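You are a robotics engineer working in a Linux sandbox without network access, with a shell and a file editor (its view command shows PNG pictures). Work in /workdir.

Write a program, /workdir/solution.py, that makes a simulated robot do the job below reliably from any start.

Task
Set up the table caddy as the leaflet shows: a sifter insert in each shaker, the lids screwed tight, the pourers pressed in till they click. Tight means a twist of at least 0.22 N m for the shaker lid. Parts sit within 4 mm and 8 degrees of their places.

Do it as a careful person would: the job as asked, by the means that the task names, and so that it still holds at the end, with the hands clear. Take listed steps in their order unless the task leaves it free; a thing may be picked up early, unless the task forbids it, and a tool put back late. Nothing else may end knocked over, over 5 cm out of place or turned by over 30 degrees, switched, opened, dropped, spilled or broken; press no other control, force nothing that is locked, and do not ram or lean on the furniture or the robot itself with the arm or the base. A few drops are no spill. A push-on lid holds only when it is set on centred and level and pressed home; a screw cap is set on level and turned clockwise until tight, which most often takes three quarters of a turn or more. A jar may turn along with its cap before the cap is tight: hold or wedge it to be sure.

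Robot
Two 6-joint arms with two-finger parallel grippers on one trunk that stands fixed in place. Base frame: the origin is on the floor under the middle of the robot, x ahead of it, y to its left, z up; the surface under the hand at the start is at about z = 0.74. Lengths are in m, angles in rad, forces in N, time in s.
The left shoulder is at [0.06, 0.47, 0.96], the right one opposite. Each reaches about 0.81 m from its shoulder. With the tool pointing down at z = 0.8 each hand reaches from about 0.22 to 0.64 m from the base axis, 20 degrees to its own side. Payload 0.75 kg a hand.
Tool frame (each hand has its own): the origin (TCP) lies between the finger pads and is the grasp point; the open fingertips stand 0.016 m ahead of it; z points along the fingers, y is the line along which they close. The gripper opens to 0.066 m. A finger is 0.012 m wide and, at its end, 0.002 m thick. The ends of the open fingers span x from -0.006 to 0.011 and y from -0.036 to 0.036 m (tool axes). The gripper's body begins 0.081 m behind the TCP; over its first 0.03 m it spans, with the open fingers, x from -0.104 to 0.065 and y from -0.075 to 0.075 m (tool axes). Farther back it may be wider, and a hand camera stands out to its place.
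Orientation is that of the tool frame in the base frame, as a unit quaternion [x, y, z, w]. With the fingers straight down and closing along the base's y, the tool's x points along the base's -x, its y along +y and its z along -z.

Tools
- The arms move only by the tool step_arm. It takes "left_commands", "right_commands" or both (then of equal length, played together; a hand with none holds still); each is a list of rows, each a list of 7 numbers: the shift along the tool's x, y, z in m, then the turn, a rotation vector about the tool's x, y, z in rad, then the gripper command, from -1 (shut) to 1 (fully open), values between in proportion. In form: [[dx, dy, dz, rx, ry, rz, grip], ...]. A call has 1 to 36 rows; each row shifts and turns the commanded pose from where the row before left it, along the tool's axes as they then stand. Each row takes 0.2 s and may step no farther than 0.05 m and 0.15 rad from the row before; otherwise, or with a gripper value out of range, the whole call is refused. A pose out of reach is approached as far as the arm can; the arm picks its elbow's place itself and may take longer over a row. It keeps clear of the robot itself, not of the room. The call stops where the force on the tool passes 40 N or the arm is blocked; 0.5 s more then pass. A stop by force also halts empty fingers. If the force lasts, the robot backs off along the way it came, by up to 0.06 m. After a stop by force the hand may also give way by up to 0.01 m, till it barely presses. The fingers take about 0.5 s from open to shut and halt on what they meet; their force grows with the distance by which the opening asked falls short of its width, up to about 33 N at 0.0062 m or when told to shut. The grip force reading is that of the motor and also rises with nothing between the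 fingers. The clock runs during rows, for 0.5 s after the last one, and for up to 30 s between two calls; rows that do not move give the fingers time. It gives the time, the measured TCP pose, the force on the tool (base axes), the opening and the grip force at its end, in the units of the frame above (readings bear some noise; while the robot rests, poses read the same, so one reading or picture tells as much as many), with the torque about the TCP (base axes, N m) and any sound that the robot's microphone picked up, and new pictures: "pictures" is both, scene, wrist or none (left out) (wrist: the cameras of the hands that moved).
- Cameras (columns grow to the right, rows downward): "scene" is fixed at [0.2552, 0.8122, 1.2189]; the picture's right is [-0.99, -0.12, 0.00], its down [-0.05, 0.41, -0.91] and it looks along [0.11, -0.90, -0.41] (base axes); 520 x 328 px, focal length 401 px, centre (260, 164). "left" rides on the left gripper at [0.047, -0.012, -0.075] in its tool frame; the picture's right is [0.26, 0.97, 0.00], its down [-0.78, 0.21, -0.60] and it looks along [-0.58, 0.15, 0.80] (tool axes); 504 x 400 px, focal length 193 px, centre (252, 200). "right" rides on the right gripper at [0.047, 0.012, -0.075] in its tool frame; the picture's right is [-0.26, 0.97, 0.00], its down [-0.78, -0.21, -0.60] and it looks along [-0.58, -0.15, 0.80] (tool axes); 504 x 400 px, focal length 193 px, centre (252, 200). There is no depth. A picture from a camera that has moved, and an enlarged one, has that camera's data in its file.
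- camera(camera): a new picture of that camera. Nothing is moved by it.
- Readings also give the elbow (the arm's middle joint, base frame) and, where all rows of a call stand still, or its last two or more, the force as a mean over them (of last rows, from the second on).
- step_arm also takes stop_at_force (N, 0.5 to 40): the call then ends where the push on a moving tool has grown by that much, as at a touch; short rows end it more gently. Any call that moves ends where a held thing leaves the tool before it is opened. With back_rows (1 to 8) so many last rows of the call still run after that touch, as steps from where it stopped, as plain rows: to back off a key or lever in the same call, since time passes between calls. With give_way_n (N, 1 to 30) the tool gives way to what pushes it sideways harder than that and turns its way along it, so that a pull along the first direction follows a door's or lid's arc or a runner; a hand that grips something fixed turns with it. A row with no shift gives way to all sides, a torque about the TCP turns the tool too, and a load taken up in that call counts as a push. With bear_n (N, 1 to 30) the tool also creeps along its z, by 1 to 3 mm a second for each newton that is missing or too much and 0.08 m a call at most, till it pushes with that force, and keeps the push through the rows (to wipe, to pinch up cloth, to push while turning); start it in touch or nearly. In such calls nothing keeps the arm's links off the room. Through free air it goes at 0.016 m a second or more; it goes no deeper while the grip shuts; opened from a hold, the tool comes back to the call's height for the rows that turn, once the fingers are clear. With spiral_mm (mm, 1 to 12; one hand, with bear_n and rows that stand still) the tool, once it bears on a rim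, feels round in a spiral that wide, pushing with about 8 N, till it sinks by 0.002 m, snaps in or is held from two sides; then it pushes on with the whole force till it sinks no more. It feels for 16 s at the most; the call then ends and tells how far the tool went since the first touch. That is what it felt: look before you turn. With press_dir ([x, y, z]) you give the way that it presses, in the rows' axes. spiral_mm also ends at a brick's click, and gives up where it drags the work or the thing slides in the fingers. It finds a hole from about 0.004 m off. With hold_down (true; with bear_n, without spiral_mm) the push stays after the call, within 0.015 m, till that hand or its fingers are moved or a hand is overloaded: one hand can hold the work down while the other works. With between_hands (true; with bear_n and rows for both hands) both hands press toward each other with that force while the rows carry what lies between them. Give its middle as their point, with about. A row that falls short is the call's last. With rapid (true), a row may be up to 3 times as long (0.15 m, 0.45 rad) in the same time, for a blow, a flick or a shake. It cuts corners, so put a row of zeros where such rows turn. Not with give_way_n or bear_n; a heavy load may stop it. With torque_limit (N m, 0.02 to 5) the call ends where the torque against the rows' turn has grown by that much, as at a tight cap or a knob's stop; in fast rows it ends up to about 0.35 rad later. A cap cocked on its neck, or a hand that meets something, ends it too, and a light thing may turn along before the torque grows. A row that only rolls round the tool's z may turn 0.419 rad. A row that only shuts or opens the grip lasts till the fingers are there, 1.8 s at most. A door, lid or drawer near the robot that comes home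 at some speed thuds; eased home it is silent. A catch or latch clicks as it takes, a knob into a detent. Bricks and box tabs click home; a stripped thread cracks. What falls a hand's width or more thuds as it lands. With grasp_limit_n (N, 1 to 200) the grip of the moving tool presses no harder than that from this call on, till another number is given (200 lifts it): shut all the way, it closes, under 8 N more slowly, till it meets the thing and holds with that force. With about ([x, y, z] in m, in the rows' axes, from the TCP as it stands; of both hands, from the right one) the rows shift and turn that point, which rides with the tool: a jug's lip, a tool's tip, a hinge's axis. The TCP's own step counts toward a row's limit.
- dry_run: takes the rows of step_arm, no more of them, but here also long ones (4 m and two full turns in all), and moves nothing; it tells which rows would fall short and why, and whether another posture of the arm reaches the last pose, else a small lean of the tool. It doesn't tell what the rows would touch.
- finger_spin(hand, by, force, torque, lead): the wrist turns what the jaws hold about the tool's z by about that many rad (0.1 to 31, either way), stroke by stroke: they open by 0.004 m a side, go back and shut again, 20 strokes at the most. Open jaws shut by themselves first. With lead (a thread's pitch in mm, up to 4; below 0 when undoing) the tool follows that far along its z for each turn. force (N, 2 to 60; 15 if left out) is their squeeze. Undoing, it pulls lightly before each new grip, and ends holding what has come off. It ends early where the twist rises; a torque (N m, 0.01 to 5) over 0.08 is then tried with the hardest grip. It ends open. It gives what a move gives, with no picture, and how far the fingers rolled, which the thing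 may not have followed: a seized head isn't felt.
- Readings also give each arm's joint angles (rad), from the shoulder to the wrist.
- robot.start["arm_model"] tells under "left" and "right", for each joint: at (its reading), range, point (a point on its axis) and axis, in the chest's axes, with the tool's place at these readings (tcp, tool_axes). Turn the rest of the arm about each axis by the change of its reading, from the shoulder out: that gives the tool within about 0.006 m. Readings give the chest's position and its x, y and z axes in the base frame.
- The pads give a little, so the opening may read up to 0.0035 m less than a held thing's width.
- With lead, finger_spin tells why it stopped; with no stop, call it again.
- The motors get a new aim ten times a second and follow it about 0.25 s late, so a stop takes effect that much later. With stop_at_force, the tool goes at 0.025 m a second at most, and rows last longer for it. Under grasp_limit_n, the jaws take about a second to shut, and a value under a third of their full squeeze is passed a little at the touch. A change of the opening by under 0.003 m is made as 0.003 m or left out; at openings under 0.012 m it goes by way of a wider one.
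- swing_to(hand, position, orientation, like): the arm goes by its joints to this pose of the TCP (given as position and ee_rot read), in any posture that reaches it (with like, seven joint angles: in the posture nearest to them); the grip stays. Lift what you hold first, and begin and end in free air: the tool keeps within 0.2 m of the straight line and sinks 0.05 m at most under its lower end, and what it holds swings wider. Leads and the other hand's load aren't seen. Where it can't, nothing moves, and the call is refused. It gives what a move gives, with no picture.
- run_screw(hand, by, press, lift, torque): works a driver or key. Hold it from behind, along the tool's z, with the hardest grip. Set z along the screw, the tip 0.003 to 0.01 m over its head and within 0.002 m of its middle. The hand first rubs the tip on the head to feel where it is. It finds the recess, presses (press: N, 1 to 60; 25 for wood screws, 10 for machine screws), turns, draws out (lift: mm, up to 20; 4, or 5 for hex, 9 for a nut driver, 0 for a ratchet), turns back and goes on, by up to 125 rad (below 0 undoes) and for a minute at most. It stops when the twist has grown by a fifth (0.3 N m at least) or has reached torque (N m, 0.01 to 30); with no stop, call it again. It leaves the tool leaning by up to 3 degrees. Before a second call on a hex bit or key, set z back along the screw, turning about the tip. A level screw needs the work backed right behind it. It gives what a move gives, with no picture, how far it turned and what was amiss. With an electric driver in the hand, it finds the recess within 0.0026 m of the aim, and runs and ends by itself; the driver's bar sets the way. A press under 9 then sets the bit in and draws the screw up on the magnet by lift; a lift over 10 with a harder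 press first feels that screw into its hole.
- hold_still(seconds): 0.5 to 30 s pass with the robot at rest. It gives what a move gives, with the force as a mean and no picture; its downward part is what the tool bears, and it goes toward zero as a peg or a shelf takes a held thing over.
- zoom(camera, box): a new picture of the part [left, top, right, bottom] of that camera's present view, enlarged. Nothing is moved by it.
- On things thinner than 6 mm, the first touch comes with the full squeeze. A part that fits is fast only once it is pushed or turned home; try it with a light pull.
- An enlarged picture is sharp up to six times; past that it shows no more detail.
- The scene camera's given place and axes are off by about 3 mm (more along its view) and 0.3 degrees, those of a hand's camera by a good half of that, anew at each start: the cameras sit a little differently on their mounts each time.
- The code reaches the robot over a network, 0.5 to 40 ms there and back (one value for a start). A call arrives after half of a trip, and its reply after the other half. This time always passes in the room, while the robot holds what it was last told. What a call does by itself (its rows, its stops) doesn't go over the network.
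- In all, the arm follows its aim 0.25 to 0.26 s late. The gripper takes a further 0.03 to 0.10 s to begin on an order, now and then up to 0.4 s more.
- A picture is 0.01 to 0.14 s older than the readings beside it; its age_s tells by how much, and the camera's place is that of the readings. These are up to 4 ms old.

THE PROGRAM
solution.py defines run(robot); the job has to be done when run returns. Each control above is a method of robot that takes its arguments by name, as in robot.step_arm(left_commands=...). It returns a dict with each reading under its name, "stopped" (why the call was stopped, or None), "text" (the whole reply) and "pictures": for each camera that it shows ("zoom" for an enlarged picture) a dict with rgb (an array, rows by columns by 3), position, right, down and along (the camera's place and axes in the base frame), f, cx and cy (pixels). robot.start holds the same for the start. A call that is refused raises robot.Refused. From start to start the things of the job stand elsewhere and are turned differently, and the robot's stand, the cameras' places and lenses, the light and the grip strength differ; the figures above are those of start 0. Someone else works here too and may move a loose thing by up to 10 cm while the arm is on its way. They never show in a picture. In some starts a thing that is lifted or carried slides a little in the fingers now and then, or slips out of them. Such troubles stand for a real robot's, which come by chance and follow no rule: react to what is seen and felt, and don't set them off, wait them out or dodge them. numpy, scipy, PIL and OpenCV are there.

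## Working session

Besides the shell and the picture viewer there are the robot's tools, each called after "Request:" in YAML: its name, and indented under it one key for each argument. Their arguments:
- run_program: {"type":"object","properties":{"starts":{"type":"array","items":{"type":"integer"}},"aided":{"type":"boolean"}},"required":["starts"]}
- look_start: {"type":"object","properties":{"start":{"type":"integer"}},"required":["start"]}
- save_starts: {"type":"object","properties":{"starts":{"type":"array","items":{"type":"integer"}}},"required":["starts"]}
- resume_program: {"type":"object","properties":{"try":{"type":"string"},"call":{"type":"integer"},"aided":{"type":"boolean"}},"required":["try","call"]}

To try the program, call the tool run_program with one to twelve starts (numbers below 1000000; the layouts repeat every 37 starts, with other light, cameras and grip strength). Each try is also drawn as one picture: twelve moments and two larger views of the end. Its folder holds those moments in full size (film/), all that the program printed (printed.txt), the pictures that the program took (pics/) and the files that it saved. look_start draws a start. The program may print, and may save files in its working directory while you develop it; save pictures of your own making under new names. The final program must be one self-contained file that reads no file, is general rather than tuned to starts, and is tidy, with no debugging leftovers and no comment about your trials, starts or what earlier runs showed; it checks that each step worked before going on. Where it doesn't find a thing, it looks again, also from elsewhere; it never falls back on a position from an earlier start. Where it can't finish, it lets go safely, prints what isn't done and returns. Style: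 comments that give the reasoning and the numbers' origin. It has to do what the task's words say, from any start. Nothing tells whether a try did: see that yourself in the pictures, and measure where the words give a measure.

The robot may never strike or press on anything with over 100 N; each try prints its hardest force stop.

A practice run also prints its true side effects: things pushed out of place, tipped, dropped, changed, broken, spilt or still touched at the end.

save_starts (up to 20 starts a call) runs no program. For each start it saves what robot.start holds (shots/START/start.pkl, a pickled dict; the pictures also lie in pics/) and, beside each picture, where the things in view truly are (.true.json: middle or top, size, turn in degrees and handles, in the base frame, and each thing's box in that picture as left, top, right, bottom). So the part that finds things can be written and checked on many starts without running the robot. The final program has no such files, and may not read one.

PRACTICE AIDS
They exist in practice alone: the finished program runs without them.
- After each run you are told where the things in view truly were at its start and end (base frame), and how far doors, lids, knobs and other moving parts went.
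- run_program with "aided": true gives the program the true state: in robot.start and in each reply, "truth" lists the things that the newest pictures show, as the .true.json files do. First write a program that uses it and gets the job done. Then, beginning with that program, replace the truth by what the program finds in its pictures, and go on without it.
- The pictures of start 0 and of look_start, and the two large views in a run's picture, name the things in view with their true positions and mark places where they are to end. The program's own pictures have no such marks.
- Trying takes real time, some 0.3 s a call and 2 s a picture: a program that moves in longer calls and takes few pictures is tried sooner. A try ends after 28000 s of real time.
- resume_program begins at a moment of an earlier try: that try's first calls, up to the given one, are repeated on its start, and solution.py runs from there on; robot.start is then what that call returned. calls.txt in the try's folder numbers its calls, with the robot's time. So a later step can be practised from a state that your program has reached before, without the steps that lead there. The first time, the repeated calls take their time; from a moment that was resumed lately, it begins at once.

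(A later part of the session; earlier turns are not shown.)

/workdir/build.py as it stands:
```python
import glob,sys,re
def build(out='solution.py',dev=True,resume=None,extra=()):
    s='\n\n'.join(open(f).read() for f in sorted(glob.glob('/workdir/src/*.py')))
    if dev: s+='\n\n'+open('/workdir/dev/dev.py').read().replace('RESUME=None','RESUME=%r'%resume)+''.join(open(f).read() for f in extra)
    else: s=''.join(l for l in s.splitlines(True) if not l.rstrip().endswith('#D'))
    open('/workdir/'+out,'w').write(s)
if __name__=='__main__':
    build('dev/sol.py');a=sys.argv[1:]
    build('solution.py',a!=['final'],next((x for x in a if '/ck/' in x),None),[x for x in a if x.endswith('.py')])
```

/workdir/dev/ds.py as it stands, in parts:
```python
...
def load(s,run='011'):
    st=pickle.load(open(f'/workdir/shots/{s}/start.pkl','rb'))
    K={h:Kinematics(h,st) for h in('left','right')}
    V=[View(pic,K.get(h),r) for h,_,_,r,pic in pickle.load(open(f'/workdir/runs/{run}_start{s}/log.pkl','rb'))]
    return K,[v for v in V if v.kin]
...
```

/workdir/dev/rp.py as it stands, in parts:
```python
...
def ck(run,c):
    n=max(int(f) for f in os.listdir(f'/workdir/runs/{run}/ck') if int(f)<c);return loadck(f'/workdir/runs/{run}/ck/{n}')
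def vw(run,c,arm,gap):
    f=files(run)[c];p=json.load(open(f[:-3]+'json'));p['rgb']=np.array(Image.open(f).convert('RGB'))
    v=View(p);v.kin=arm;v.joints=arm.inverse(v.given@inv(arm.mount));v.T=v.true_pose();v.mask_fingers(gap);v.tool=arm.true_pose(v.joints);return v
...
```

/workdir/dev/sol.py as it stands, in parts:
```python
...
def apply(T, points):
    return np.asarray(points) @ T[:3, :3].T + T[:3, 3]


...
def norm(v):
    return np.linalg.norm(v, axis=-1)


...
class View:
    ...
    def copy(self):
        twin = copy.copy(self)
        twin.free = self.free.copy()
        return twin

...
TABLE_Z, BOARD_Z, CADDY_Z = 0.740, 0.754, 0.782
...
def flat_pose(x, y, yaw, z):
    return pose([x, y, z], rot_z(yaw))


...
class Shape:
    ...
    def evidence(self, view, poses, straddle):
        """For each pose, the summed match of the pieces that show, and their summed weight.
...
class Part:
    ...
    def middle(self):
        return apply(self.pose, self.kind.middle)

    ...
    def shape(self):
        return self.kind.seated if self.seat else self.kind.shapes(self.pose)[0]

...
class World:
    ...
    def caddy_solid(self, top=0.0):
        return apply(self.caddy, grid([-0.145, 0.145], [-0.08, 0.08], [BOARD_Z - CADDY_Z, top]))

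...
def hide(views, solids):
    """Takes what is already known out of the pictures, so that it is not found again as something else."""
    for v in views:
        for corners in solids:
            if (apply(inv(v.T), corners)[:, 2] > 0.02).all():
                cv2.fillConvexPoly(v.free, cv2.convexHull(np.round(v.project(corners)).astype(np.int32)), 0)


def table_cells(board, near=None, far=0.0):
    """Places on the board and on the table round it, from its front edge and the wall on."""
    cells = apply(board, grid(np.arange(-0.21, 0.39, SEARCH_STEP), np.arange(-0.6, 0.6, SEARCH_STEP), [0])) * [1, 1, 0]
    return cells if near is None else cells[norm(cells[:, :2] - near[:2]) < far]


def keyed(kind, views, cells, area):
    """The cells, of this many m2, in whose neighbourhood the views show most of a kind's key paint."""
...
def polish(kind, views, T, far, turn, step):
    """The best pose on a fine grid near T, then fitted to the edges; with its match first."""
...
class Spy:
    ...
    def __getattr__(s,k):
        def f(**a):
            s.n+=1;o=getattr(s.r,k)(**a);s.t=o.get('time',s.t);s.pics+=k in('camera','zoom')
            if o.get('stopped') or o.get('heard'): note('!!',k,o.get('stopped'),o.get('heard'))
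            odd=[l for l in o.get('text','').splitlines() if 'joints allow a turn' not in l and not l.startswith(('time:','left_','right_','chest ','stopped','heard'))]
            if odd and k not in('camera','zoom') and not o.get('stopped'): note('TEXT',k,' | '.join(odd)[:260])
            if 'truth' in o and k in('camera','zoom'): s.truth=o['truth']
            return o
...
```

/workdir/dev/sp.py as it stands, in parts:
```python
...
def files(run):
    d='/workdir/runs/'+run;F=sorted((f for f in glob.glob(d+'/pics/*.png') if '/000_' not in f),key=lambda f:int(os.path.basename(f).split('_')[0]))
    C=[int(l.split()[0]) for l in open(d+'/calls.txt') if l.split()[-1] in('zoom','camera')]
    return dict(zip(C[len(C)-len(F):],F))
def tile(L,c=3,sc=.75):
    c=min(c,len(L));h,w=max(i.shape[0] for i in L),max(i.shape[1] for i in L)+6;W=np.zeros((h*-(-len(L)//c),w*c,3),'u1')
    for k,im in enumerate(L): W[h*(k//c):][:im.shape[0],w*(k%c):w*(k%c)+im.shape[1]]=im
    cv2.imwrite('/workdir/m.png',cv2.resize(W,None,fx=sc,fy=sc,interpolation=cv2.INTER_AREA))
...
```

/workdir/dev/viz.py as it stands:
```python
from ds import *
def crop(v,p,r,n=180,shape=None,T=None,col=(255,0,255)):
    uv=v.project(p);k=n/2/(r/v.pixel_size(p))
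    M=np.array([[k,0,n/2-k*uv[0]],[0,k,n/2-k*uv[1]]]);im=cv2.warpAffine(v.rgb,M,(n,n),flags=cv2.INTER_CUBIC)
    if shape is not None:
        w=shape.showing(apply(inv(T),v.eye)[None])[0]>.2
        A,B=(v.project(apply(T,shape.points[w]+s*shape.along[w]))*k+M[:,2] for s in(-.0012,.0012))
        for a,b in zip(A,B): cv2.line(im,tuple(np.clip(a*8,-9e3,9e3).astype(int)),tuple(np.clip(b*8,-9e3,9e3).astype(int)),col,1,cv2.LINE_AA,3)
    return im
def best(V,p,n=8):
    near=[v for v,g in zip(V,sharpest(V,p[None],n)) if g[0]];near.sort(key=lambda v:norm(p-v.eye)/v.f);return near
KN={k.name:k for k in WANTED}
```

```bash
cd /workdir && cat dev/rp.py dev/sp.py dev/hd.py; grep -E "LEG|found|faint" runs/047_start160/log.txt | cut -c1-200; tail -32 runs/047_start162/log.txt | cut -c1-200
```

```text
from viz import *
import sol,os,re
from sp import files,tile
def ck(run,c):
    n=max(int(f) for f in os.listdir(f'/workdir/runs/{run}/ck') if int(f)<c);return loadck(f'/workdir/runs/{run}/ck/{n}')
def vw(run,c,arm,gap):
    f=files(run)[c];p=json.load(open(f[:-3]+'json'));p['rgb']=np.array(Image.open(f).convert('RGB'))
    v=View(p);v.kin=arm;v.joints=arm.inverse(v.given@inv(arm.mount));v.T=v.true_pose();v.mask_fingers(gap);v.tool=arm.true_pose(v.joints);return v
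def legs(run):
    out=[]
    for l in open(f'/workdir/runs/{run}/log.txt'):
        w=l.split()
        if len(w)>2 and w[2]=='LEG':
            m=re.match(r'(\d+) \S+ LEG (.*) (left|right) (\S+) (\S+) (\S+) (\S+) \[(.*?)\] (.*) \[(.*)\]',l);g=m.groups()
            out.append(dict(c=int(g[0]),kind=KN[g[1]],arm=g[2],w=float(g[4]),z=float(g[5]),lean=float(g[6]),p=np.array(g[7].split(),float),seat=g[8],ev=[]))
        elif out and len(w)>2 and w[0].isdigit(): out[-1]['ev'].append((int(w[0]),w[2],l))
    return out
def over(v,shape,T,col=(255,0,255)):
    im=v.rgb.copy();w=shape.showing(apply(inv(T),v.eye)[None])[0]>.2
    A,B=(v.project(apply(T,shape.points[w]+s*shape.along[w])) for s in(-.001,.001))
    for a,b in zip(A,B): cv2.line(im,tuple(np.clip(a*8,-9e3,9e3).astype(int)),tuple(np.clip(b*8,-9e3,9e3).astype(int)),col,1,cv2.LINE_AA,3)
    return im[...,::-1].copy()
import sys,glob,cv2,numpy as np,os,functools
@functools.cache
def files(run):
    d='/workdir/runs/'+run;F=sorted((f for f in glob.glob(d+'/pics/*.png') if '/000_' not in f),key=lambda f:int(os.path.basename(f).split('_')[0]))
    C=[int(l.split()[0]) for l in open(d+'/calls.txt') if l.split()[-1] in('zoom','camera')]
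    return dict(zip(C[len(C)-len(F):],F))
def tile(L,c=3,sc=.75):
    c=min(c,len(L));h,w=max(i.shape[0] for i in L),max(i.shape[1] for i in L)+6;W=np.zeros((h*-(-len(L)//c),w*c,3),'u1')
    for k,im in enumerate(L): W[h*(k//c):][:im.shape[0],w*(k%c):w*(k%c)+im.shape[1]]=im
    cv2.imwrite('/workdir/m.png',cv2.resize(W,None,fx=sc,fy=sc,interpolation=cv2.INTER_AREA))
if __name__=='__main__':
    L=[]
    for a in sys.argv[1:]:
        if 'start' in a: run=a;continue
        im=cv2.imread(files(run)[int(a)]);cv2.putText(im,a,(4,16),0,.55,(255,0,255),1);L.append(im)
    tile(L)
from rp import *
import glob
class Fake:
    def __init__(s,v,kind,hold,gap,w): s.pose,s.hold,s.load,s.gap,s.width=v.tool,hold,Part(kind,np.eye(4)),gap,w
def helds(pat,first=True,kinds=None):
    for d in sorted(sum((glob.glob('/workdir/runs/'+p+'_*') for p in pat.split(',')),[])):
        run=os.path.basename(d);job=ck(run,300 if '037' in run or '039' in run else 200)
        for leg in legs(run):
            if kinds and leg['kind'].name not in kinds: continue
            ev=[e for e in leg['ev'] if e[1]=='held' and 'wide' not in e[2]]
            for c,_,l in ev[:1 if first else 3]:
                arm=[a for a in job.arms if a.name==leg['arm']][0];gap=float(l.split()[-1])
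                if gap<.0004: continue
                yaw=np.pi/4 if abs(leg['w']-.0566)<1e-3 else 0
                yield dict(run=run,c=c,kind=leg['kind'],v=vw(run,c,arm,gap),hold=grasp(leg['z'],yaw,leg['lean']),gap=gap,w=leg['w'],leg=leg,log=l,arm=arm,neck=leg['kind'].period==np.pi/2 and leg['w']<.04)
def show(h,shape,hold,n=230,r=None):
    T=h['v'].tool@inv(hold);im=crop(h['v'],apply(T,h['kind'].middle),r or h['kind'].radius+.008,n,shape,T)[...,::-1].copy()
    cv2.putText(im,'%s:%d'%(h['run'].split('t')[-1],h['c']),(2,12),0,.4,(0,255,0),1);return im
if __name__=='__main__':
    L=[show(h,h['kind'].shape,h['hold'],190) for h in helds(sys.argv[1],True,sys.argv[2:])];print(len(L));tile(L[:42],7,.9)
196 127 found 19 ['olive oil']
212 163 LEG chilli flakes left 2.389 0.038 0.071 0.6 [0.647 0.310 0.793] chilli flakes [0.369 -0.145 0.762]
262 230 LEG salt left 3.211 0.045 0.044 0.3 [0.411 0.403 0.795] None [0.458 0.046 0.754]
289 263 LEG salt right 0.1727 0.045 0.044 0.45 [0.459 0.046 0.792] salt [0.578 -0.158 0.762]
338 321 LEG cheese left 3.454 0.045 0.044 0.6 [0.698 0.375 0.794] None [0.458 0.043 0.754]
366 355 LEG cheese right 0.1787 0.045 0.044 0.45 [0.458 0.044 0.792] cheese [0.508 -0.156 0.762]
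403 400 LEG oregano left 3.942 0.045 0.044 0.6 [0.647 0.173 0.795] None [0.458 0.040 0.754]
430 433 LEG oregano right 0.66 0.045 0.044 0.45 [0.453 0.042 0.793] oregano [0.434 -0.151 0.762]
481 512 LEG insert left 0.9307 0.036 0.01389 0.6 [0.486 0.171 0.761] chilli flakes [0.364 -0.144 0.833]
530 579 LEG insert left 3.083 0.036 0.01227 0.3 [0.562 0.225 0.762] None [0.408 -0.044 0.782]
558 609 LEG insert right 0.04 0.036 0.01227 0.3 [0.408 -0.046 0.788] oregano [0.434 -0.150 0.833]
608 675 LEG insert left 3.09 0.036 0.01227 0.3 [0.566 0.308 0.762] None [0.408 -0.046 0.782]
636 704 LEG insert right 0.04 0.036 0.01227 0.3 [0.415 -0.049 0.788] cheese [0.504 -0.156 0.833]
670 743 LEG insert left 3.095 0.036 0.01227 0.3 [0.389 0.303 0.761] None [0.408 -0.046 0.782]
699 774 LEG insert right 0.04 0.036 0.01227 0.3 [0.410 -0.046 0.788] salt [0.574 -0.163 0.833]
733 812 LEG lid left 0.6516 0.046 0.012 0.6 [0.551 0.389 0.764] chilli flakes [0.365 -0.146 0.835]
836 986 LEG lid left 3.089 0.046 0.012 0.3 [0.634 0.242 0.765] None [0.409 -0.045 0.782]
864 1017 LEG lid right 0.04 0.046 0.012 0.3 [0.410 -0.045 0.791] oregano [0.434 -0.149 0.835]
953 1175 LEG lid left 3.091 0.046 0.012 0.3 [0.466 0.263 0.765] None [0.410 -0.045 0.782]
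981 1205 LEG lid right 0.04 0.046 0.012 0.3 [0.411 -0.043 0.791] cheese [0.504 -0.156 0.835]
1057 1336 LEG lid left 3.094 0.046 0.012 0.3 [0.379 0.183 0.762] None [0.410 -0.045 0.782]
1088 1384 LEG lid right 0.04 0.046 0.012 0.3 [0.412 -0.042 0.791] salt [0.574 -0.163 0.835]
1178 1532 LEG toothpicks right 6.014 0.03 0.04 0.3 [0.672 -0.379 0.785] toothpicks [0.579 -0.102 0.762]
1211 1570 LEG card right 1.688 0.002 0.075 0.6 [0.557 -0.350 0.808] card [0.584 -0.058 0.762]
1262 1620 LEG chilli oil right 0.04 0.045 0.073 0.3 [0.651 -0.458 0.816] chilli oil [0.442 -0.078 0.762]
1315 1697 LEG vinegar right 1.54 0.0244 0.113 0.3 [0.454 -0.451 0.816] vinegar [0.511 -0.085 0.762]
1555 1895 found 19 ['olive oil']
1555 1895 LEG pourer right 1.54 0.0242 0.024 0.3 [0.478 -0.300 0.790] chilli oil [0.442 -0.078 0.866]
1662 2058 LEG pourer right 1.54 0.0242 0.024 0.3 [0.479 -0.370 0.790] vinegar [0.511 -0.085 0.866]
572 634 way 1 [1.0]
577 638 EXC Traceback (most recent call last):
  File "solution.py", line 2783, in run
    job.work()
    ~~~~~~~~^^
  File "solution.py", line 2733, in work
    self.persist(6 * len(seats) + 8, self.advance, seats)
    ~~~~~~~~~~~~^^^^^^^^^^^^^^^^^^^^^^^^^^^^^^^^^^^^^^^^^
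  File "solution.py", line 2718, in persist
    self.recover()
    ~~~~~~~~~~~~^^
  File "solution.py", line 2688, in recover
    self.search(part)
    ~~~~~~~~~~~^^^^^^
  File "solution.py", line 2265, in search
    match, T = locate_part(world, part, nearest_views(views, part.middle)) if views else (0.0, None)
               ~~~~~~~~~~~^^^^^^^^^^^^^^^^^^^^^^^^^^^^^^^^^^^^^^^^^^^^^^^^
  File "solution.py", line 1557, in locate_part
    match, move = locate([(part.shape, part.pose, v) for v in views], part.middle,
                  ~~~~~~^^^^^^^^^^^^^^^^^^^^^^^^^^^^^^^^^^^^^^^^^^^^^^^^^^^^^^^^^^
                         [far, far, 0, *tilt * (part.kind is CARD), 0.15 * turns],
                         ^^^^^^^^^^^^^^^^^^^^^^^^^^^^^^^^^^^^^^^^^^^^^^^^^^^^^^^^^
                         [0.004, 0.004, 0.0005 if part.kind is CARD else 0.001, *tilt, 0.08 if turns else FIXED])
                         ^^^^^^^^^^^^^^^^^^^^^^^^^^^^^^^^^^^^^^^^^^^^^^^^^^^^^^^^^^^^^^^^^^^^^^^^^^^^^^^^^^^^^^^^
  File "solution.py", line 1548, in locate
    scores = agreement(members, moves, 0.003) / (1 + 0.025 * norm(twists / sigma) ** 2)
             ~~~~~~~~~^^^^^^^^^^^^^^^^^^^^^^^
  File "solution.py", line 1539, in agreement
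    good, seen = np.hstack([sum(np.array(shape.evidence(view, np.float32(some @ T), straddle)) for shape, T, view in members)
    ^^^^^^^^^^
ValueError: not enough values to unpack (expected 2, got 1)
```

```bash
cd /workdir && sed -i "s/'stopped','heard'))\]/'stopped','heard','stops so far'))]/" build.py dev/*.py 2>/dev/null; grep -n "stops so far" build.py dev/tail* dev/*.py | head -3; cat src/60_finding.py
```

```text
dev/dev.py:10:            odd=[l for l in o.get('text','').splitlines() if 'joints allow a turn' not in l and not l.startswith(('time:','left_','right_','chest ','stopped','heard','stops so far'))]
dev/sol.py:2757:            odd=[l for l in o.get('text','').splitlines() if 'joints allow a turn' not in l and not l.startswith(('time:','left_','right_','chest ','stopped','heard','stops so far'))]
# ---------------------------------------------------------------- finding the parts
SEARCH_STEP = 0.007
FIXED = 1e-4  # a sigma that holds an unknown in its place


def tilt_play(kind, T):
    """How far a resting part may tilt about the base's x and y: the card about its foot, since its
    holder is wider than itself, and other parts only where they do not rest on a flat side."""
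    leans = T[2, 2] < 0.99 and (kind is POURER or abs(T[2, 2]) > 0.1)
    free = abs(T[:2, 0]).round() if kind is CARD else np.full(2, leans)
    return np.maximum(0.08 * free, FIXED)


def resting(kind, R, places):
    """Poses with the part's middle over these places (x, y, level), its lowest point on the level."""
    poses = np.tile(pose(R=R), (len(places), 1, 1))
    poses[:, :3, 3] = places - np.r_[(R @ kind.middle)[:2], (kind.hull @ R[2]).min()]
    return poses


def paint_maps(views, paint):
    for v in views:
        like = likeness(v.small - v.kin.cast, *paint_table([paint])[:5]) * v.free[::4, ::4]
        n = int(0.05 * v.f) | 1  # about a bottle's width, from a survey's distance
        yield np.minimum(cv2.blur(like, (n, n)), 0.04)


def hide(views, solids):
    """Takes what is already known out of the pictures, so that it is not found again as something else."""
    for v in views:
        for corners in solids:
            if (apply(inv(v.T), corners)[:, 2] > 0.02).all():
                cv2.fillConvexPoly(v.free, cv2.convexHull(np.round(v.project(corners)).astype(np.int32)), 0)


def table_cells(board, near=None, far=0.0):
    """Places on the board and on the table round it, from its front edge and the wall on."""
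    cells = apply(board, grid(np.arange(-0.21, 0.39, SEARCH_STEP), np.arange(-0.6, 0.6, SEARCH_STEP), [0])) * [1, 1, 0]
    return cells if near is None else cells[norm(cells[:, :2] - near[:2]) < far]


def keyed(kind, views, cells, area):
    """The cells, of this many m2, in whose neighbourhood the views show most of a kind's key paint."""
    middles, votes = cells + UP * (BOARD_Z + 0.03), 0
    chosen = sharpest(views, middles, 8)
    for v, patch, used in zip(views, paint_maps(views, kind.key), chosen):
        votes = votes + used * sample(patch, v.project(middles) / 4)
    return cells[np.argsort(-votes / (chosen.sum(0) + 0.5))[:int(area / SEARCH_STEP ** 2)]]


def places_for(kind, stance, world, cells):
    """The cells where a part may rest in this stance, each with the height of what bears it."""
    board, tray = past_edge(world.board, BOARD_SIZE, cells), past_edge(world.tray, TRAY_SIZE, cells)
    upright = stance[0][2, 2]
    if kind is CARD:  # it stands only in its holder
        return cells[tray < 0] + UP * TRAY_Z
    if kind in (LID, INSERT) and 0.1 < upright < 0.99:
        return cells[abs(board - 0.005) < 0.012] + UP * TABLE_Z
    board[past_edge(world.caddy, CADDY_SIZE, cells) < 0] = np.nan
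    rim = 0.012 if kind is INSERT else 0  # the tray's white corners would pass for inserts
    return np.vstack([cells[tray < -rim] + UP * TRAY_Z, cells[(board < 0.005) & (tray > rim)] + UP * BOARD_Z,
                      cells[board > 0] + UP * TABLE_Z])


def shows_holes(views, T):
    """From 0 to 1: how plainly an insert's seven holes show, each darker than the face round it."""
    holes = level(np.vstack([[0, 0], ring(8, 6)]), 12.6) / 1000
    face = level(np.vstack([ring(4.2, 6), ring(8, 12)[1::2], ring(14, 6)]), 12.6) / 1000
    best = 0.0
    for v, R in itertools.product(views, turned(np.pi / 3, 6)):
        if unit(apply(inv(T), v.eye))[2] > 0.4 and v.sees(apply(T, face)).all():
            dark, light = (v.colours(v.project(apply(T, points @ R)))[:, 2] for points in (holes, face))
            best = max(best, np.sort(light)[3] - dark.max())
    return min(best / 0.1, 1)


def shows_picks(views, T):
    """From -0.4 to 0.6: how plainly a pot's top shows the fine stripes of toothpicks."""
    middle, stripes = apply(T, UP * 0.053), []
    for v in views:
        uv = v.project(middle) + grid(span(0.009, 0.001), span(0.009, 0.001)) / v.pixel_size(middle)
        if sample(v.free, uv, True).mean() > 0.9:
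            light = v.colours(uv)[:, 2].reshape(19, 19)
            stripes.append(np.median(abs(light - cv2.blur(light, (5, 5)))))
    return min(np.median(stripes) / 0.05, 1) - 0.4 if stripes else 0.0


def spout_turned(views, T, margin):
    """A standing pourer's heading shows only in the thin end of its spout, which stands out from
    what lies on both sides of it, and in its bright tip. Returns the pose at the heading that shows
    best, if that beats the present one by this factor."""
    turns, along = np.arange(120) * np.pi / 60, np.array([0.45, 0.6, 0.75, 0.9, 1])
    spouts = apply(T, np.c_[0.0082 * along, 0 * along, 0.0477 + 0.016 * along] @ rot_z(-turns))
    total, count = 0, 0.5
    for v in views:
        uv, size = v.project(spouts), v.pixel_size(spouts[0, 0])
        radius, blur = (0.0035 - 0.001 * along[:, None]) / size, max(1.2, 0.0007 / size)
        across = unit(uv[:, -1:] - uv[:, :1])[..., ::-1] * [1, -1]
        steps = [norm(v.colours(uv + side * across * (radius + blur)) - v.colours(uv + side * across * (radius - blur)))
                 for side in (1, -1)]
        tip = v.colours(uv[:, -1:])[..., 2] - v.colours(uv[:, -1:] + ring(radius[-1] + blur, 8))[..., 2]
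        seen = v.sees(spouts).all(1)
        total += seen * (np.minimum(*steps)[:, :-1].clip(0, 0.3).mean(1) + tip.clip(0, 0.3).mean(1) / 2)
        count += seen
    scores = total / count
    scores += (np.roll(scores, 1) + np.roll(scores, -1)) / 2
    return T @ pose(R=rot_z(turns[scores.argmax()])) if scores.max() > margin * scores[abs(wrap(turns)) < 0.1].max() else T


def nearest_views(views, place):
    return [v for v, good in zip(views, sharpest(views, place[None], 8)) if good[0]]


def verdict(kind, views, T):
    """How well a part shows at a pose, on the scale of kind.sure."""
    match = kind.shapes(T)[0].match(views, T[None], 0.002)[0]
    match *= 0.93 if tilt_play(kind, T).max() > FIXED else 1  # a leaning part fits more easily
    detail = {INSERT: shows_holes, POT: shows_picks}.get(kind)  # white and steel have a faint outline
    return match + (0.2 * detail(views, T) if detail else 0)


def polish(kind, views, T, far, turn, step):
    """The best pose on a fine grid near T, then fitted to the edges; with its match first."""
    middle, shape = apply(T, kind.middle), kind.shapes(T)[0]
    views = nearest_views(views, middle)
    if not views:
        return 0.0, T
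    shifts = grid(span(far, step), span(far, step), [0])
    poses = np.vstack([np.tile(pose(middle, rot_z(yaw)) @ pose(-middle) @ T, (len(shifts), 1, 1)) for yaw in span(turn, 0.08)])
    poses[:, :3, 3] += np.tile(shifts, (len(poses) // len(shifts), 1))
    T = poses[shape.match(views, poses, 1.3 * step).argmax()]
    T = shape.fit(views, T, [0.004, 0.004, 0.0004 if kind is CARD else 0.002, *tilt_play(kind, T), 0.06 if turn else FIXED])
    if kind is POURER and T[2, 2] > 0.99:
        T = spout_turned(views, T, 1)
    return verdict(kind, views, T), T


def settle(kind, views, T):
    """Like polish, for a part that may lie any way: among ever closer scattered poses."""
    views, chance = nearest_views(views, apply(T, kind.middle)), np.random.default_rng(0)
    if not views:
        return 0.0, T
    for size in (1, 0.7, 0.4, 0.25):
        twists = chance.normal(size=(1500, 6)) * size * [0.004, 0.004, 0.004, 0.12, 0.12, 0.25]
        poses = T @ pose(kind.middle + twists[:, :3], Rotation.from_rotvec(twists[:, 3:]).as_matrix()) @ pose(-kind.middle)
        T = poses[kind.shape.match(views, poses, 0.0015 + 0.0025 * size).argmax()]
    T = kind.shape.fit(views, T, [0.002] * 3 + [0.04] * 3, (0.002, 0.001))
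    if T[2, 2] > 0.99:  # it simply stands
        T = flat_pose(*T[:2, 3], heading(T[:, 0]), T[2, 3])
    return verdict(kind, views, T), T


def best_few(kind, views, poses, count):
    """Of many poses the likeliest few, each at another place."""
    if not len(poses):
        return
    shape, outline = kind.shapes(poses[-1])
    poses = poses[np.argsort(-outline.match(views, poses, 0.004, 4))[:150 * count]]
    scores = shape.match(views, poses, 0.004)
    middles = poses[:, :3, :3] @ kind.middle + poses[:, :3, 3]
    for _ in range(count):
        k = scores.argmax()
        if scores[k] > 0.1:
            yield poses[k]
        scores[norm(middles - middles[k]) < 0.025] = 0


def sightings(kind, stance, views, places, count):
    """The best few places for one stance, as (match, pose)."""
    return [polish(kind, views, T, 0.005, 0.16 * (len(stance) > 1), 0.0025)
            for T in best_few(kind, views, np.vstack([resting(kind, R, places) for R in stance]), count)]


def tumbled(kind, world, cells):
    """The poses in which a part may have come to rest over these cells: at any angle, on whatever
    is there, and borne on both sides of its middle."""
    heights, poses = world.heights(), []
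    ground = np.where(world.pockets() & (heights.plain < CADDY_Z + 0.001), CADDY_Z - POCKET_DEPTH, heights.plain)
    rolls = turned(kind.period, 1 + 2 * bool(kind.period) + 2 * (kind is POURER))
    for tilt in np.arange(8) * np.pi / 12:
        for R in (R @ roll for R in tilted(tilt, 1 + int(21 * np.sin(tilt))) for roll in rolls):
            body = (kind.body - kind.middle) @ R.T
            under = heights.cells(cells[:, :1] + body[:, 0], cells[:, 1:2] + body[:, 1])
            z = (ground[under] - body[:, 2]).max(1, keepdims=True)
            bears, along = heights.wide[1][under] > z + body[:, 2] - 0.2 * kind.radius, body[:, :2] @ R[:2, 2]
            stays = bears[:, along >= 0].any(1) & bears[:, along <= 0].any(1) & (z[:, 0] < CADDY_Z + kind.radius)
            poses.append(pose(np.c_[cells[:, :2], z][stays] - R @ kind.middle, R))
    return np.vstack(poses)


def look_round(kind, views, world, middle, far):
    """The best (match, pose) in any stance within `far` of a place."""
    cells = grid(span(far, SEARCH_STEP), span(far, SEARCH_STEP), [0]) + middle * [1, 1, 0]
    found = [f for stance in kind.stances
             for f in sightings(kind, stance, views, places_for(kind, stance, world, cells), 1)]
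    return max(found, key=lambda f: f[0], default=(0.0, None))


def right_way_round(kind, views, world, match, T):
    """A lying part looks much the same turned about its label, or about the middle of its wall.
    What has toppled off the board most often points away from it."""
    if abs(T[2, 2]) > 0.1 or kind not in BOTTLES + [POT]:
        return match, T
    plain = kind.shape.paints == (kind.key or "mirror")
    centre = apply(T, kind.shape.points[plain].mean(0))
    other = polish(kind, views, pose(centre, rot_z(np.pi)) @ pose(-centre) @ T, 0.005, 0.08, 0.0025)
    outward = np.diff(past_edge(world.board, BOARD_SIZE, centre + np.outer([0, 0.01], T[:3, 2])))[0] / 0.01
    keep = match + 0.1 * outward * (T[2, 3] < BOARD_Z + 0.016) > other[0]
    return max(match, other[0]), T if keep else other[1]


def find_tray(views, world):
    """The tray is the one large patch on the board that is neither yellow nor wood."""
    grey = from_above(views, [~np.logical_or(*board_and_wood(v)) for v in views], TRAY_Z)
    cells = level(TABLE_CORNER + 0.004 * np.argwhere(grey >= 0), 0)
    grey *= (past_edge(world.board, BOARD_SIZE, cells) < -0.01).reshape(grey.shape)
    tray = best_box(grey, TRAY_SIZE, span(np.pi / 2, 0.04))
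    return None if tray is None else flat_pose(*tray, TRAY_Z)


def find_leaflet(views, world):
    """It stands behind the board and faces the robot."""
    poses = np.array([world.board @ flat_pose(*t, TABLE_Z - BOARD_Z)
                      for t in grid(np.arange(0.16, 0.3, 0.008), span(0.2, 0.008), span(0.24, 0.04))])
    return LEAFLET.fit(views, poses[LEAFLET.match(views, poses, 0.006).argmax()],
                       [0.005, 0.005, FIXED, FIXED, FIXED, 0.03], (0.006, 0.003))


def find_parts(views, world, near=None, far=0.0, share=1.0):
    """Adds the parts that the world still lacks, if they reach this share of a sure match.
    Returns faint sightings of any not found.

    Standing parts on the board come first, being quick to find; the search widens for the rest.
    Near a given place it also takes in parts that lean on something or lie on the caddy."""
    views, cells, faint = [v.copy() for v in views], table_cells(world.board, near, far), []
    hide(views, [s for p in world.parts for s in p.solids] + [world.caddy_solid()] * (near is None)
         + [apply(world.leaflet, on_leaflet(-212, 212, 0, 303) / 1000)])
    for wide, kind in itertools.product((False, True)[near is not None:], world.lacking):
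        missing = WANTED[kind] - len(world.of(kind))
        some = cells if wide else cells[past_edge(world.board, BOARD_SIZE, cells) < 0.01]
        if not (missing and len(some) and views):
            continue
        some = keyed(kind, views, some, 0.06) if kind.key else some
        seen = [f for stance in kind.stances[:None if wide else 1]
                for f in sightings(kind, stance, views, places_for(kind, stance, world, some), missing + 1)]
        if wide and near is not None:
            seen += [settle(kind, views, T) for T in best_few(kind, views, tumbled(kind, world, some), missing + 2)]
        for match, T in sorted(seen, key=lambda f: -f[0]):
            middle = apply(T, kind.middle)
            if not missing or match < 0.5 * kind.sure or not any(v.sees(middle) for v in views):
                continue
            match, T = right_way_round(kind, views, world, *max(
                polish(kind, views, T, 0, 0, 0.002), look_round(kind, views, world, middle, 0.007), key=lambda f: f[0]))
            if any(look_round(rival, views, world, middle, 0.035)[0] > match for rival in world.lacking
                   if kind.key and rival.key == kind.key and rival is not kind):
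                continue  # a part of the other bottle with a label of this colour
            if match > kind.sure * share if wide else match > kind.sure and T[2, 2] > 0.99:
                world.parts.append(Part(kind, T))
                world.parts[-1].match = match  #D
                hide(views, world.parts[-1].solids)
                missing -= 1
            elif wide and all(other is not kind or norm(place - middle) > 0.025 for _, other, place in faint):
                faint.append((match / kind.sure, kind, middle))
    return sorted((f for f in faint if f[1] in world.lacking), key=lambda f: -f[0])grep: dev/tail*: No such file or directory
```

View /workdir/runs/047_start160/film.png

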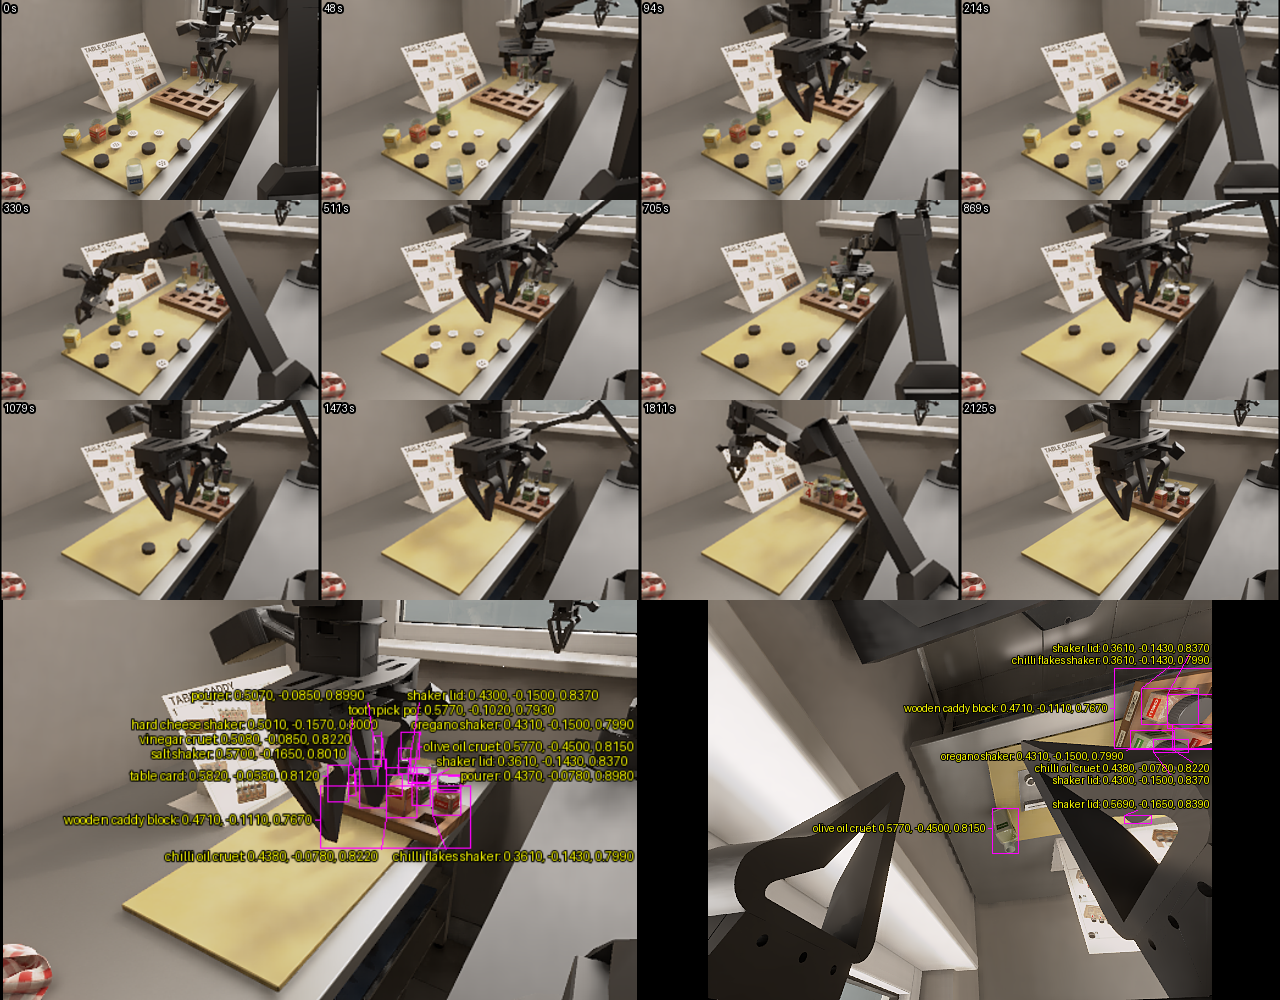

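```bash
cd /workdir/dev && export OMP_NUM_THREADS=1 OPENBLAS_NUM_THREADS=1 && sed -n 1,142p ../src/30_views.py && cat viz.py && cat > sv.py <<'EOF'
from rp import *
def survey_views(run,lo,hi,job):
    "all pictures between two calls; the arm is told by the picture's file name or nearest camera"
    out=[];calls={int(l.split()[0]):l for l in open(f'/workdir/runs/{run}/calls.txt')}
    for c,f in files(run).items():
        if lo<=c<=hi:
            p=json.load(open(f[:-3]+'json'));out.append((c,f,p))
    return out
if __name__=='__main__':
    for c,f,p in survey_views('047_start160',1,12,None): print(c,f,{k:v for k,v in p.items() if k in('camera','position','f')})
EOF
python3 sv.py; sed -n 1,12p ../runs/047_start160/calls.txt
```

```text
# ---------------------------------------------------------------- pictures

def camera_pose(picture):
    u, _, v = np.linalg.svd(np.array([picture["right"], picture["down"], picture["along"]]).T)
    return pose(picture["position"], u @ v)


# The corners of one finger in tool axes, y counted from its pad, as the hand cameras show it.
FINGER = np.array([[x * s, y, z] for s in (1, -1) for x, y, z in
                   [(0.007, 0, 0.016), (0.007, 0.004, 0.016), (0.018, 0.002, -0.056),
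                    (0.016, 0.036, -0.05)]])


FINGER_MOUNT = np.array([[x * s, y, z] for s in (1, -1) for x, y, z in
                         [(0.019, 0.003, -0.056), (0.019, 0.003, -0.07), (0.02, 0.018, -0.047),
                          (0.02, 0.05, -0.047), (0.02, 0.05, -0.07)]])


def sample(image, uv, nearest=False):
    """The image's values at pixel places (..., 2); zero outside."""
    n = uv.size // 2
    flat = np.zeros((-(-max(n, 1) // 1024) * 1024, 2), np.float32)  # remap wants short rows
    flat[:n] = uv.reshape(-1, 2)
    out = cv2.remap(image, flat.reshape(-1, 1024, 2), None,
                    cv2.INTER_NEAREST if nearest else cv2.INTER_LINEAR)
    return out.reshape(len(flat), -1)[:n].reshape(uv.shape[:-1] + image.shape[2:])


def tones(rgb):
    """Red over green, green over blue and lightness, all as logarithms: a surface keeps the
    first two, and a step keeps all three, in bright and in dim light."""
    c = np.log(rgb.astype(np.float32) + 8)
    return c @ np.array([[1, 0, 1 / 3], [-1, 1, 1 / 3], [0, -1, 1 / 3]], np.float32)


def colour_cast(pictures):
    """Most of the room is grey, so the commonest colour in a camera's pictures is its cast."""
    c = np.vstack([tones(cv2.blur(rgb, (5, 5))[::4, ::4]).reshape(-1, 3) for rgb in pictures])
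    c = c[(c[:, 2] > 4.2) & (c[:, 2] < 5.4), :2]
    cast = np.median(c, 0)
    for _ in range(5):
        cast = c[norm(c - cast) < 0.08].mean(0)
    return np.r_[cast, 0].astype(np.float32)


class View:
    """A picture with its camera. `free` is 0 where the camera's own fingers are."""

    def __init__(self, picture, kin=None, reply=None):
        self.rgb = cv2.GaussianBlur(np.asarray(picture["rgb"], np.uint8), (0, 0), 0.6)  # less grain
        self.small = tones(cv2.pyrDown(cv2.pyrDown(self.rgb)))
        self.f = picture["f"]
        self.centre = np.array([picture["cx"], picture["cy"]]) - 0.5  # pixel middles are whole
        self.given = self.T = camera_pose(picture)
        self.kin = kin
        self.free = np.ones(self.rgb.shape[:2], np.uint8)
        if kin:
            self.joints = kin.read_joints(reply)
            self.T = self.true_pose()
            self.mask_fingers(reply[kin.name + "_finger_gap"])

    def copy(self):
        twin = copy.copy(self)
        twin.free = self.free.copy()
        return twin

    def true_pose(self, errors=None):
        return self.kin.correction(self.joints, errors) @ self.given @ self.kin.remount(errors)

    def mask_fingers(self, gap):
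        camera = self.kin.mount @ self.kin.remount()
        for side in (1, -1):
            for part in (FINGER, FINGER_MOUNT):
                uv = self.project((part + [0, gap / 2, 0]) * [1, side, 1], camera)
                hull = cv2.convexHull(np.clip(uv, -3e4, 3e4).astype(np.int32))
                cv2.fillConvexPoly(self.free, hull, 0)
        margin = 2 * int(0.02 * self.f) + 1  # 2 mm at the fingertips, for the mount's error
        self.free = cv2.erode(self.free, np.ones((margin, margin), np.uint8))

    @property
    def eye(self):
        return self.T[:3, 3]

    def project(self, points, T=None):
        T = self.T if T is None else T
        X = (points - T[:3, 3]) @ T[:3, :3]
        return self.f * X[..., :2] / np.maximum(X[..., 2:], 1e-4) + self.centre

    def rays(self, uv):
        xy = (np.asarray(uv, float) - self.centre) / self.f
        return np.concatenate([xy, np.ones_like(xy[..., :1])], -1) @ self.T[:3, :3].T

    def on_level(self, uv, z):
        d = self.rays(uv)
        return self.eye + d * (z - self.eye[2]) / np.minimum(d[..., 2:], -1e-3)

    def sees(self, points):
        return sample(self.free, self.project(points), True) > 0

    def pixel_size(self, point):
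        return max((point - self.eye) @ self.T[:3, 2], 0.02) / self.f

    def colours(self, uv):
        return tones(sample(self.rgb, uv)) - self.kin.cast

    def snap(self, points, outward, along, reach, tone=0, towards=None):
        """Looks for each model edge within `reach` pixels across it.

        tone tells whether its inside is darker (-1) or lighter (1); or `towards` is the way
        that the colour steps going outward. With neither, any step counts.
        Returns the pixels found, the edges' normals there and the steps' strengths."""
        uv = self.project(points)
        t = unit(self.project(points + 1e-3 * along) - uv)
        n = np.stack([t[:, 1], -t[:, 0]], 1)
        n *= np.sign(((self.project(points + 1e-3 * outward) - uv) * n).sum(1))[:, None]
        pitch = max(0.5, reach / 10)
        s = span(reach + 3 * pitch, pitch)
        line = uv[:, None] + n[:, None] * s[:, None]
        rgb = sum(np.float32(sample(self.rgb, line + k * pitch * t[:, None])) for k in (-2, 0, 2)) / 3
        d, plain = (c[:, 4:] + c[:, 3:-1] - c[:, 1:-3] - c[:, :-4] for c in (tones(rgb), rgb))
        if towards is None:
            tone = np.reshape(tone, (-1, 1))
            step = (norm(d[..., :2]) + np.where(tone, -tone * d[..., 2], abs(d[..., 2]))) / 2
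        else:
            step = d @ towards / 2
        s = s[2:-2]
        k = (step * np.exp(-0.5 * (s / reach) ** 2))[:, 1:-1].argmax(1) + 1
        strength = step[np.arange(len(k)), k]
        # Logarithms draw a blurred edge towards its dark side, so the plain values place it.
        plain = (plain * plain[np.arange(len(k)), k][:, None]).sum(-1)
        k = np.where(abs(s - s[k][:, None]) < 1.2 + pitch, plain, -1)[:, 1:-1].argmax(1) + 1
        a, b, c = (plain[np.arange(len(k)), k + j] for j in (-1, 0, 1))
        offset = s[k] + pitch * np.clip((a - c) / np.minimum(2 * (a - 2 * b + c), -1e-6), -1, 1)
        clear = sample(self.free, line[:, ::3], True).min(1) > 0
        return uv + n * offset[:, None], n, strength * clear


def sharpest(views, points, count):
    """For each view and point: whether it is among the few that show the point largest."""
    size = np.array([v.sees(points) * v.f / norm(points - v.eye) for v in views])
    limit = np.sort(size, 0)[-min(count, len(views))]
    return (size >= np.maximum(limit, 0.3 * size.max(0))) & (size > 0)
from ds import *
def crop(v,p,r,n=180,shape=None,T=None,col=(255,0,255)):
    uv=v.project(p);k=n/2/(r/v.pixel_size(p))
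    M=np.array([[k,0,n/2-k*uv[0]],[0,k,n/2-k*uv[1]]]);im=cv2.warpAffine(v.rgb,M,(n,n),flags=cv2.INTER_CUBIC)
    if shape is not None:
        w=shape.showing(apply(inv(T),v.eye)[None])[0]>.2
        A,B=(v.project(apply(T,shape.points[w]+s*shape.along[w]))*k+M[:,2] for s in(-.0012,.0012))
        for a,b in zip(A,B): cv2.line(im,tuple(np.clip(a*8,-9e3,9e3).astype(int)),tuple(np.clip(b*8,-9e3,9e3).astype(int)),col,1,cv2.LINE_AA,3)
    return im
def best(V,p,n=8):
    near=[v for v,g in zip(V,sharpest(V,p[None],n)) if g[0]];near.sort(key=lambda v:norm(p-v.eye)/v.f);return near
KN={k.name:k for k in WANTED}
6 /workdir/runs/047_start160/pics/007_left.png {'position': [0.4657, 0.2215, 1.1037], 'f': 193.2}
7 /workdir/runs/047_start160/pics/008_zoom.png {'position': [0.4657, 0.2215, 1.1037], 'f': 386.4}
8 /workdir/runs/047_start160/pics/009_zoom.png {'position': [0.4657, 0.2215, 1.1037], 'f': 386.4}
12 /workdir/runs/047_start160/pics/013_left.png {'position': [0.4011, 0.0886, 1.0653], 'f': 193.2}
1 0.7 s swing_to
2 3.7 s step_arm
3 4.4 s swing_to
4 7.2 s step_arm
5 8.2 s hold_still
6 8.2 s camera
7 8.3 s zoom
8 8.3 s zoom
9 9.0 s swing_to
10 10.7 s step_arm
11 11.7 s hold_still
12 11.7 s camera
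```

```bash
cd /workdir/dev && export OMP_NUM_THREADS=1 OPENBLAS_NUM_THREADS=1 && cat > sv.py <<'EOF'
from rp import *
def survey_views(run,lo,hi,job,gap=.066):
    "all pictures between two calls; a zoom belongs to the arm of the last whole picture, or to the nearer one"
    A={a.name:a for a in job.arms};out=[];arm=None
    for c,f in files(run).items():
        if 'zoom' not in f: arm=A[f.split('_')[-1][:-4]]
        if lo<=c<=hi: v=vw(run,c,arm,gap);v.c=c;out.append(v)
    return out
EOF
cat > t70.py <<'EOF'
from sv import *
run='047_start160';job=ck(run,200);W=job.world;V=survey_views(run,1,196,job);print(len(V))
K=KN['olive oil'];T=flat_pose(.581,-.45,np.radians(-77),BOARD_Z)
m,T=polish(K,V,T,.005,.16,.0025);print(m,T[:3,3],K.sure)
H=[v.copy() for v in V];hide(H,[s for p in W.parts for s in p.solids]+[W.caddy_solid()])
print(polish(K,H,T,.005,.16,.0025)[0])
cells=table_cells(W.board);some=keyed(K,H,cells,.06);print(norm(some[:,:2]-T[:2,3]).min(),np.argmin(norm(some[:,:2]-T[:2,3])),len(some))
for p in W.parts: print(p.kind.name,p.middle.round(3),round(p.match,2),end='; ')
L=[]
for v in best(V,apply(T,K.middle),10):
    L.append(crop(v,apply(T,K.middle),.08,240,K.shape,T)[...,::-1].copy());g,s=K.shape.evidence(v,np.float32(T[None]),.002);cv2.putText(L[-1],'%d %.2f'%(v.c,g[0]/(s[0]+1e-6)),(2,12),0,.45,(0,255,0),1)
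L+=[crop(v,apply(T,K.middle),.08,240)[...,::-1].copy() for v in best(V,apply(T,K.middle),10)]
tile(L,5,1)
EOF
python3 t70.py
```

```text
96
0.5272116743718905 [ 0.581 -0.45   0.755] 0.4
0.48627935519018983
0.04040528301648583 652 1224
chilli flakes [0.647 0.31  0.793] 0.57; oregano [0.647 0.173 0.795] 0.62; cheese [0.698 0.375 0.794] 0.64; salt [0.411 0.403 0.795] 0.4; chilli oil [ 0.651 -0.458  0.816] 0.51; vinegar [ 0.454 -0.451  0.816] 0.54; lid [0.551 0.389 0.764] 0.8; lid [0.634 0.242 0.765] 0.76; lid [0.466 0.263 0.765] 0.73; insert [0.486 0.171 0.761] 1.08; insert [0.562 0.225 0.762] 1.05; insert [0.566 0.308 0.762] 1.02; insert [0.389 0.303 0.761] 0.98; pourer [ 0.478 -0.3    0.79 ] 0.69; pourer [ 0.479 -0.37   0.79 ] 0.67; pourer [ 0.478 -0.23   0.79 ] 0.68; card [ 0.557 -0.35   0.808] 0.68; toothpicks [ 0.672 -0.379  0.785] 0.65; lid [0.379 0.183 0.762] 0.72; 
```

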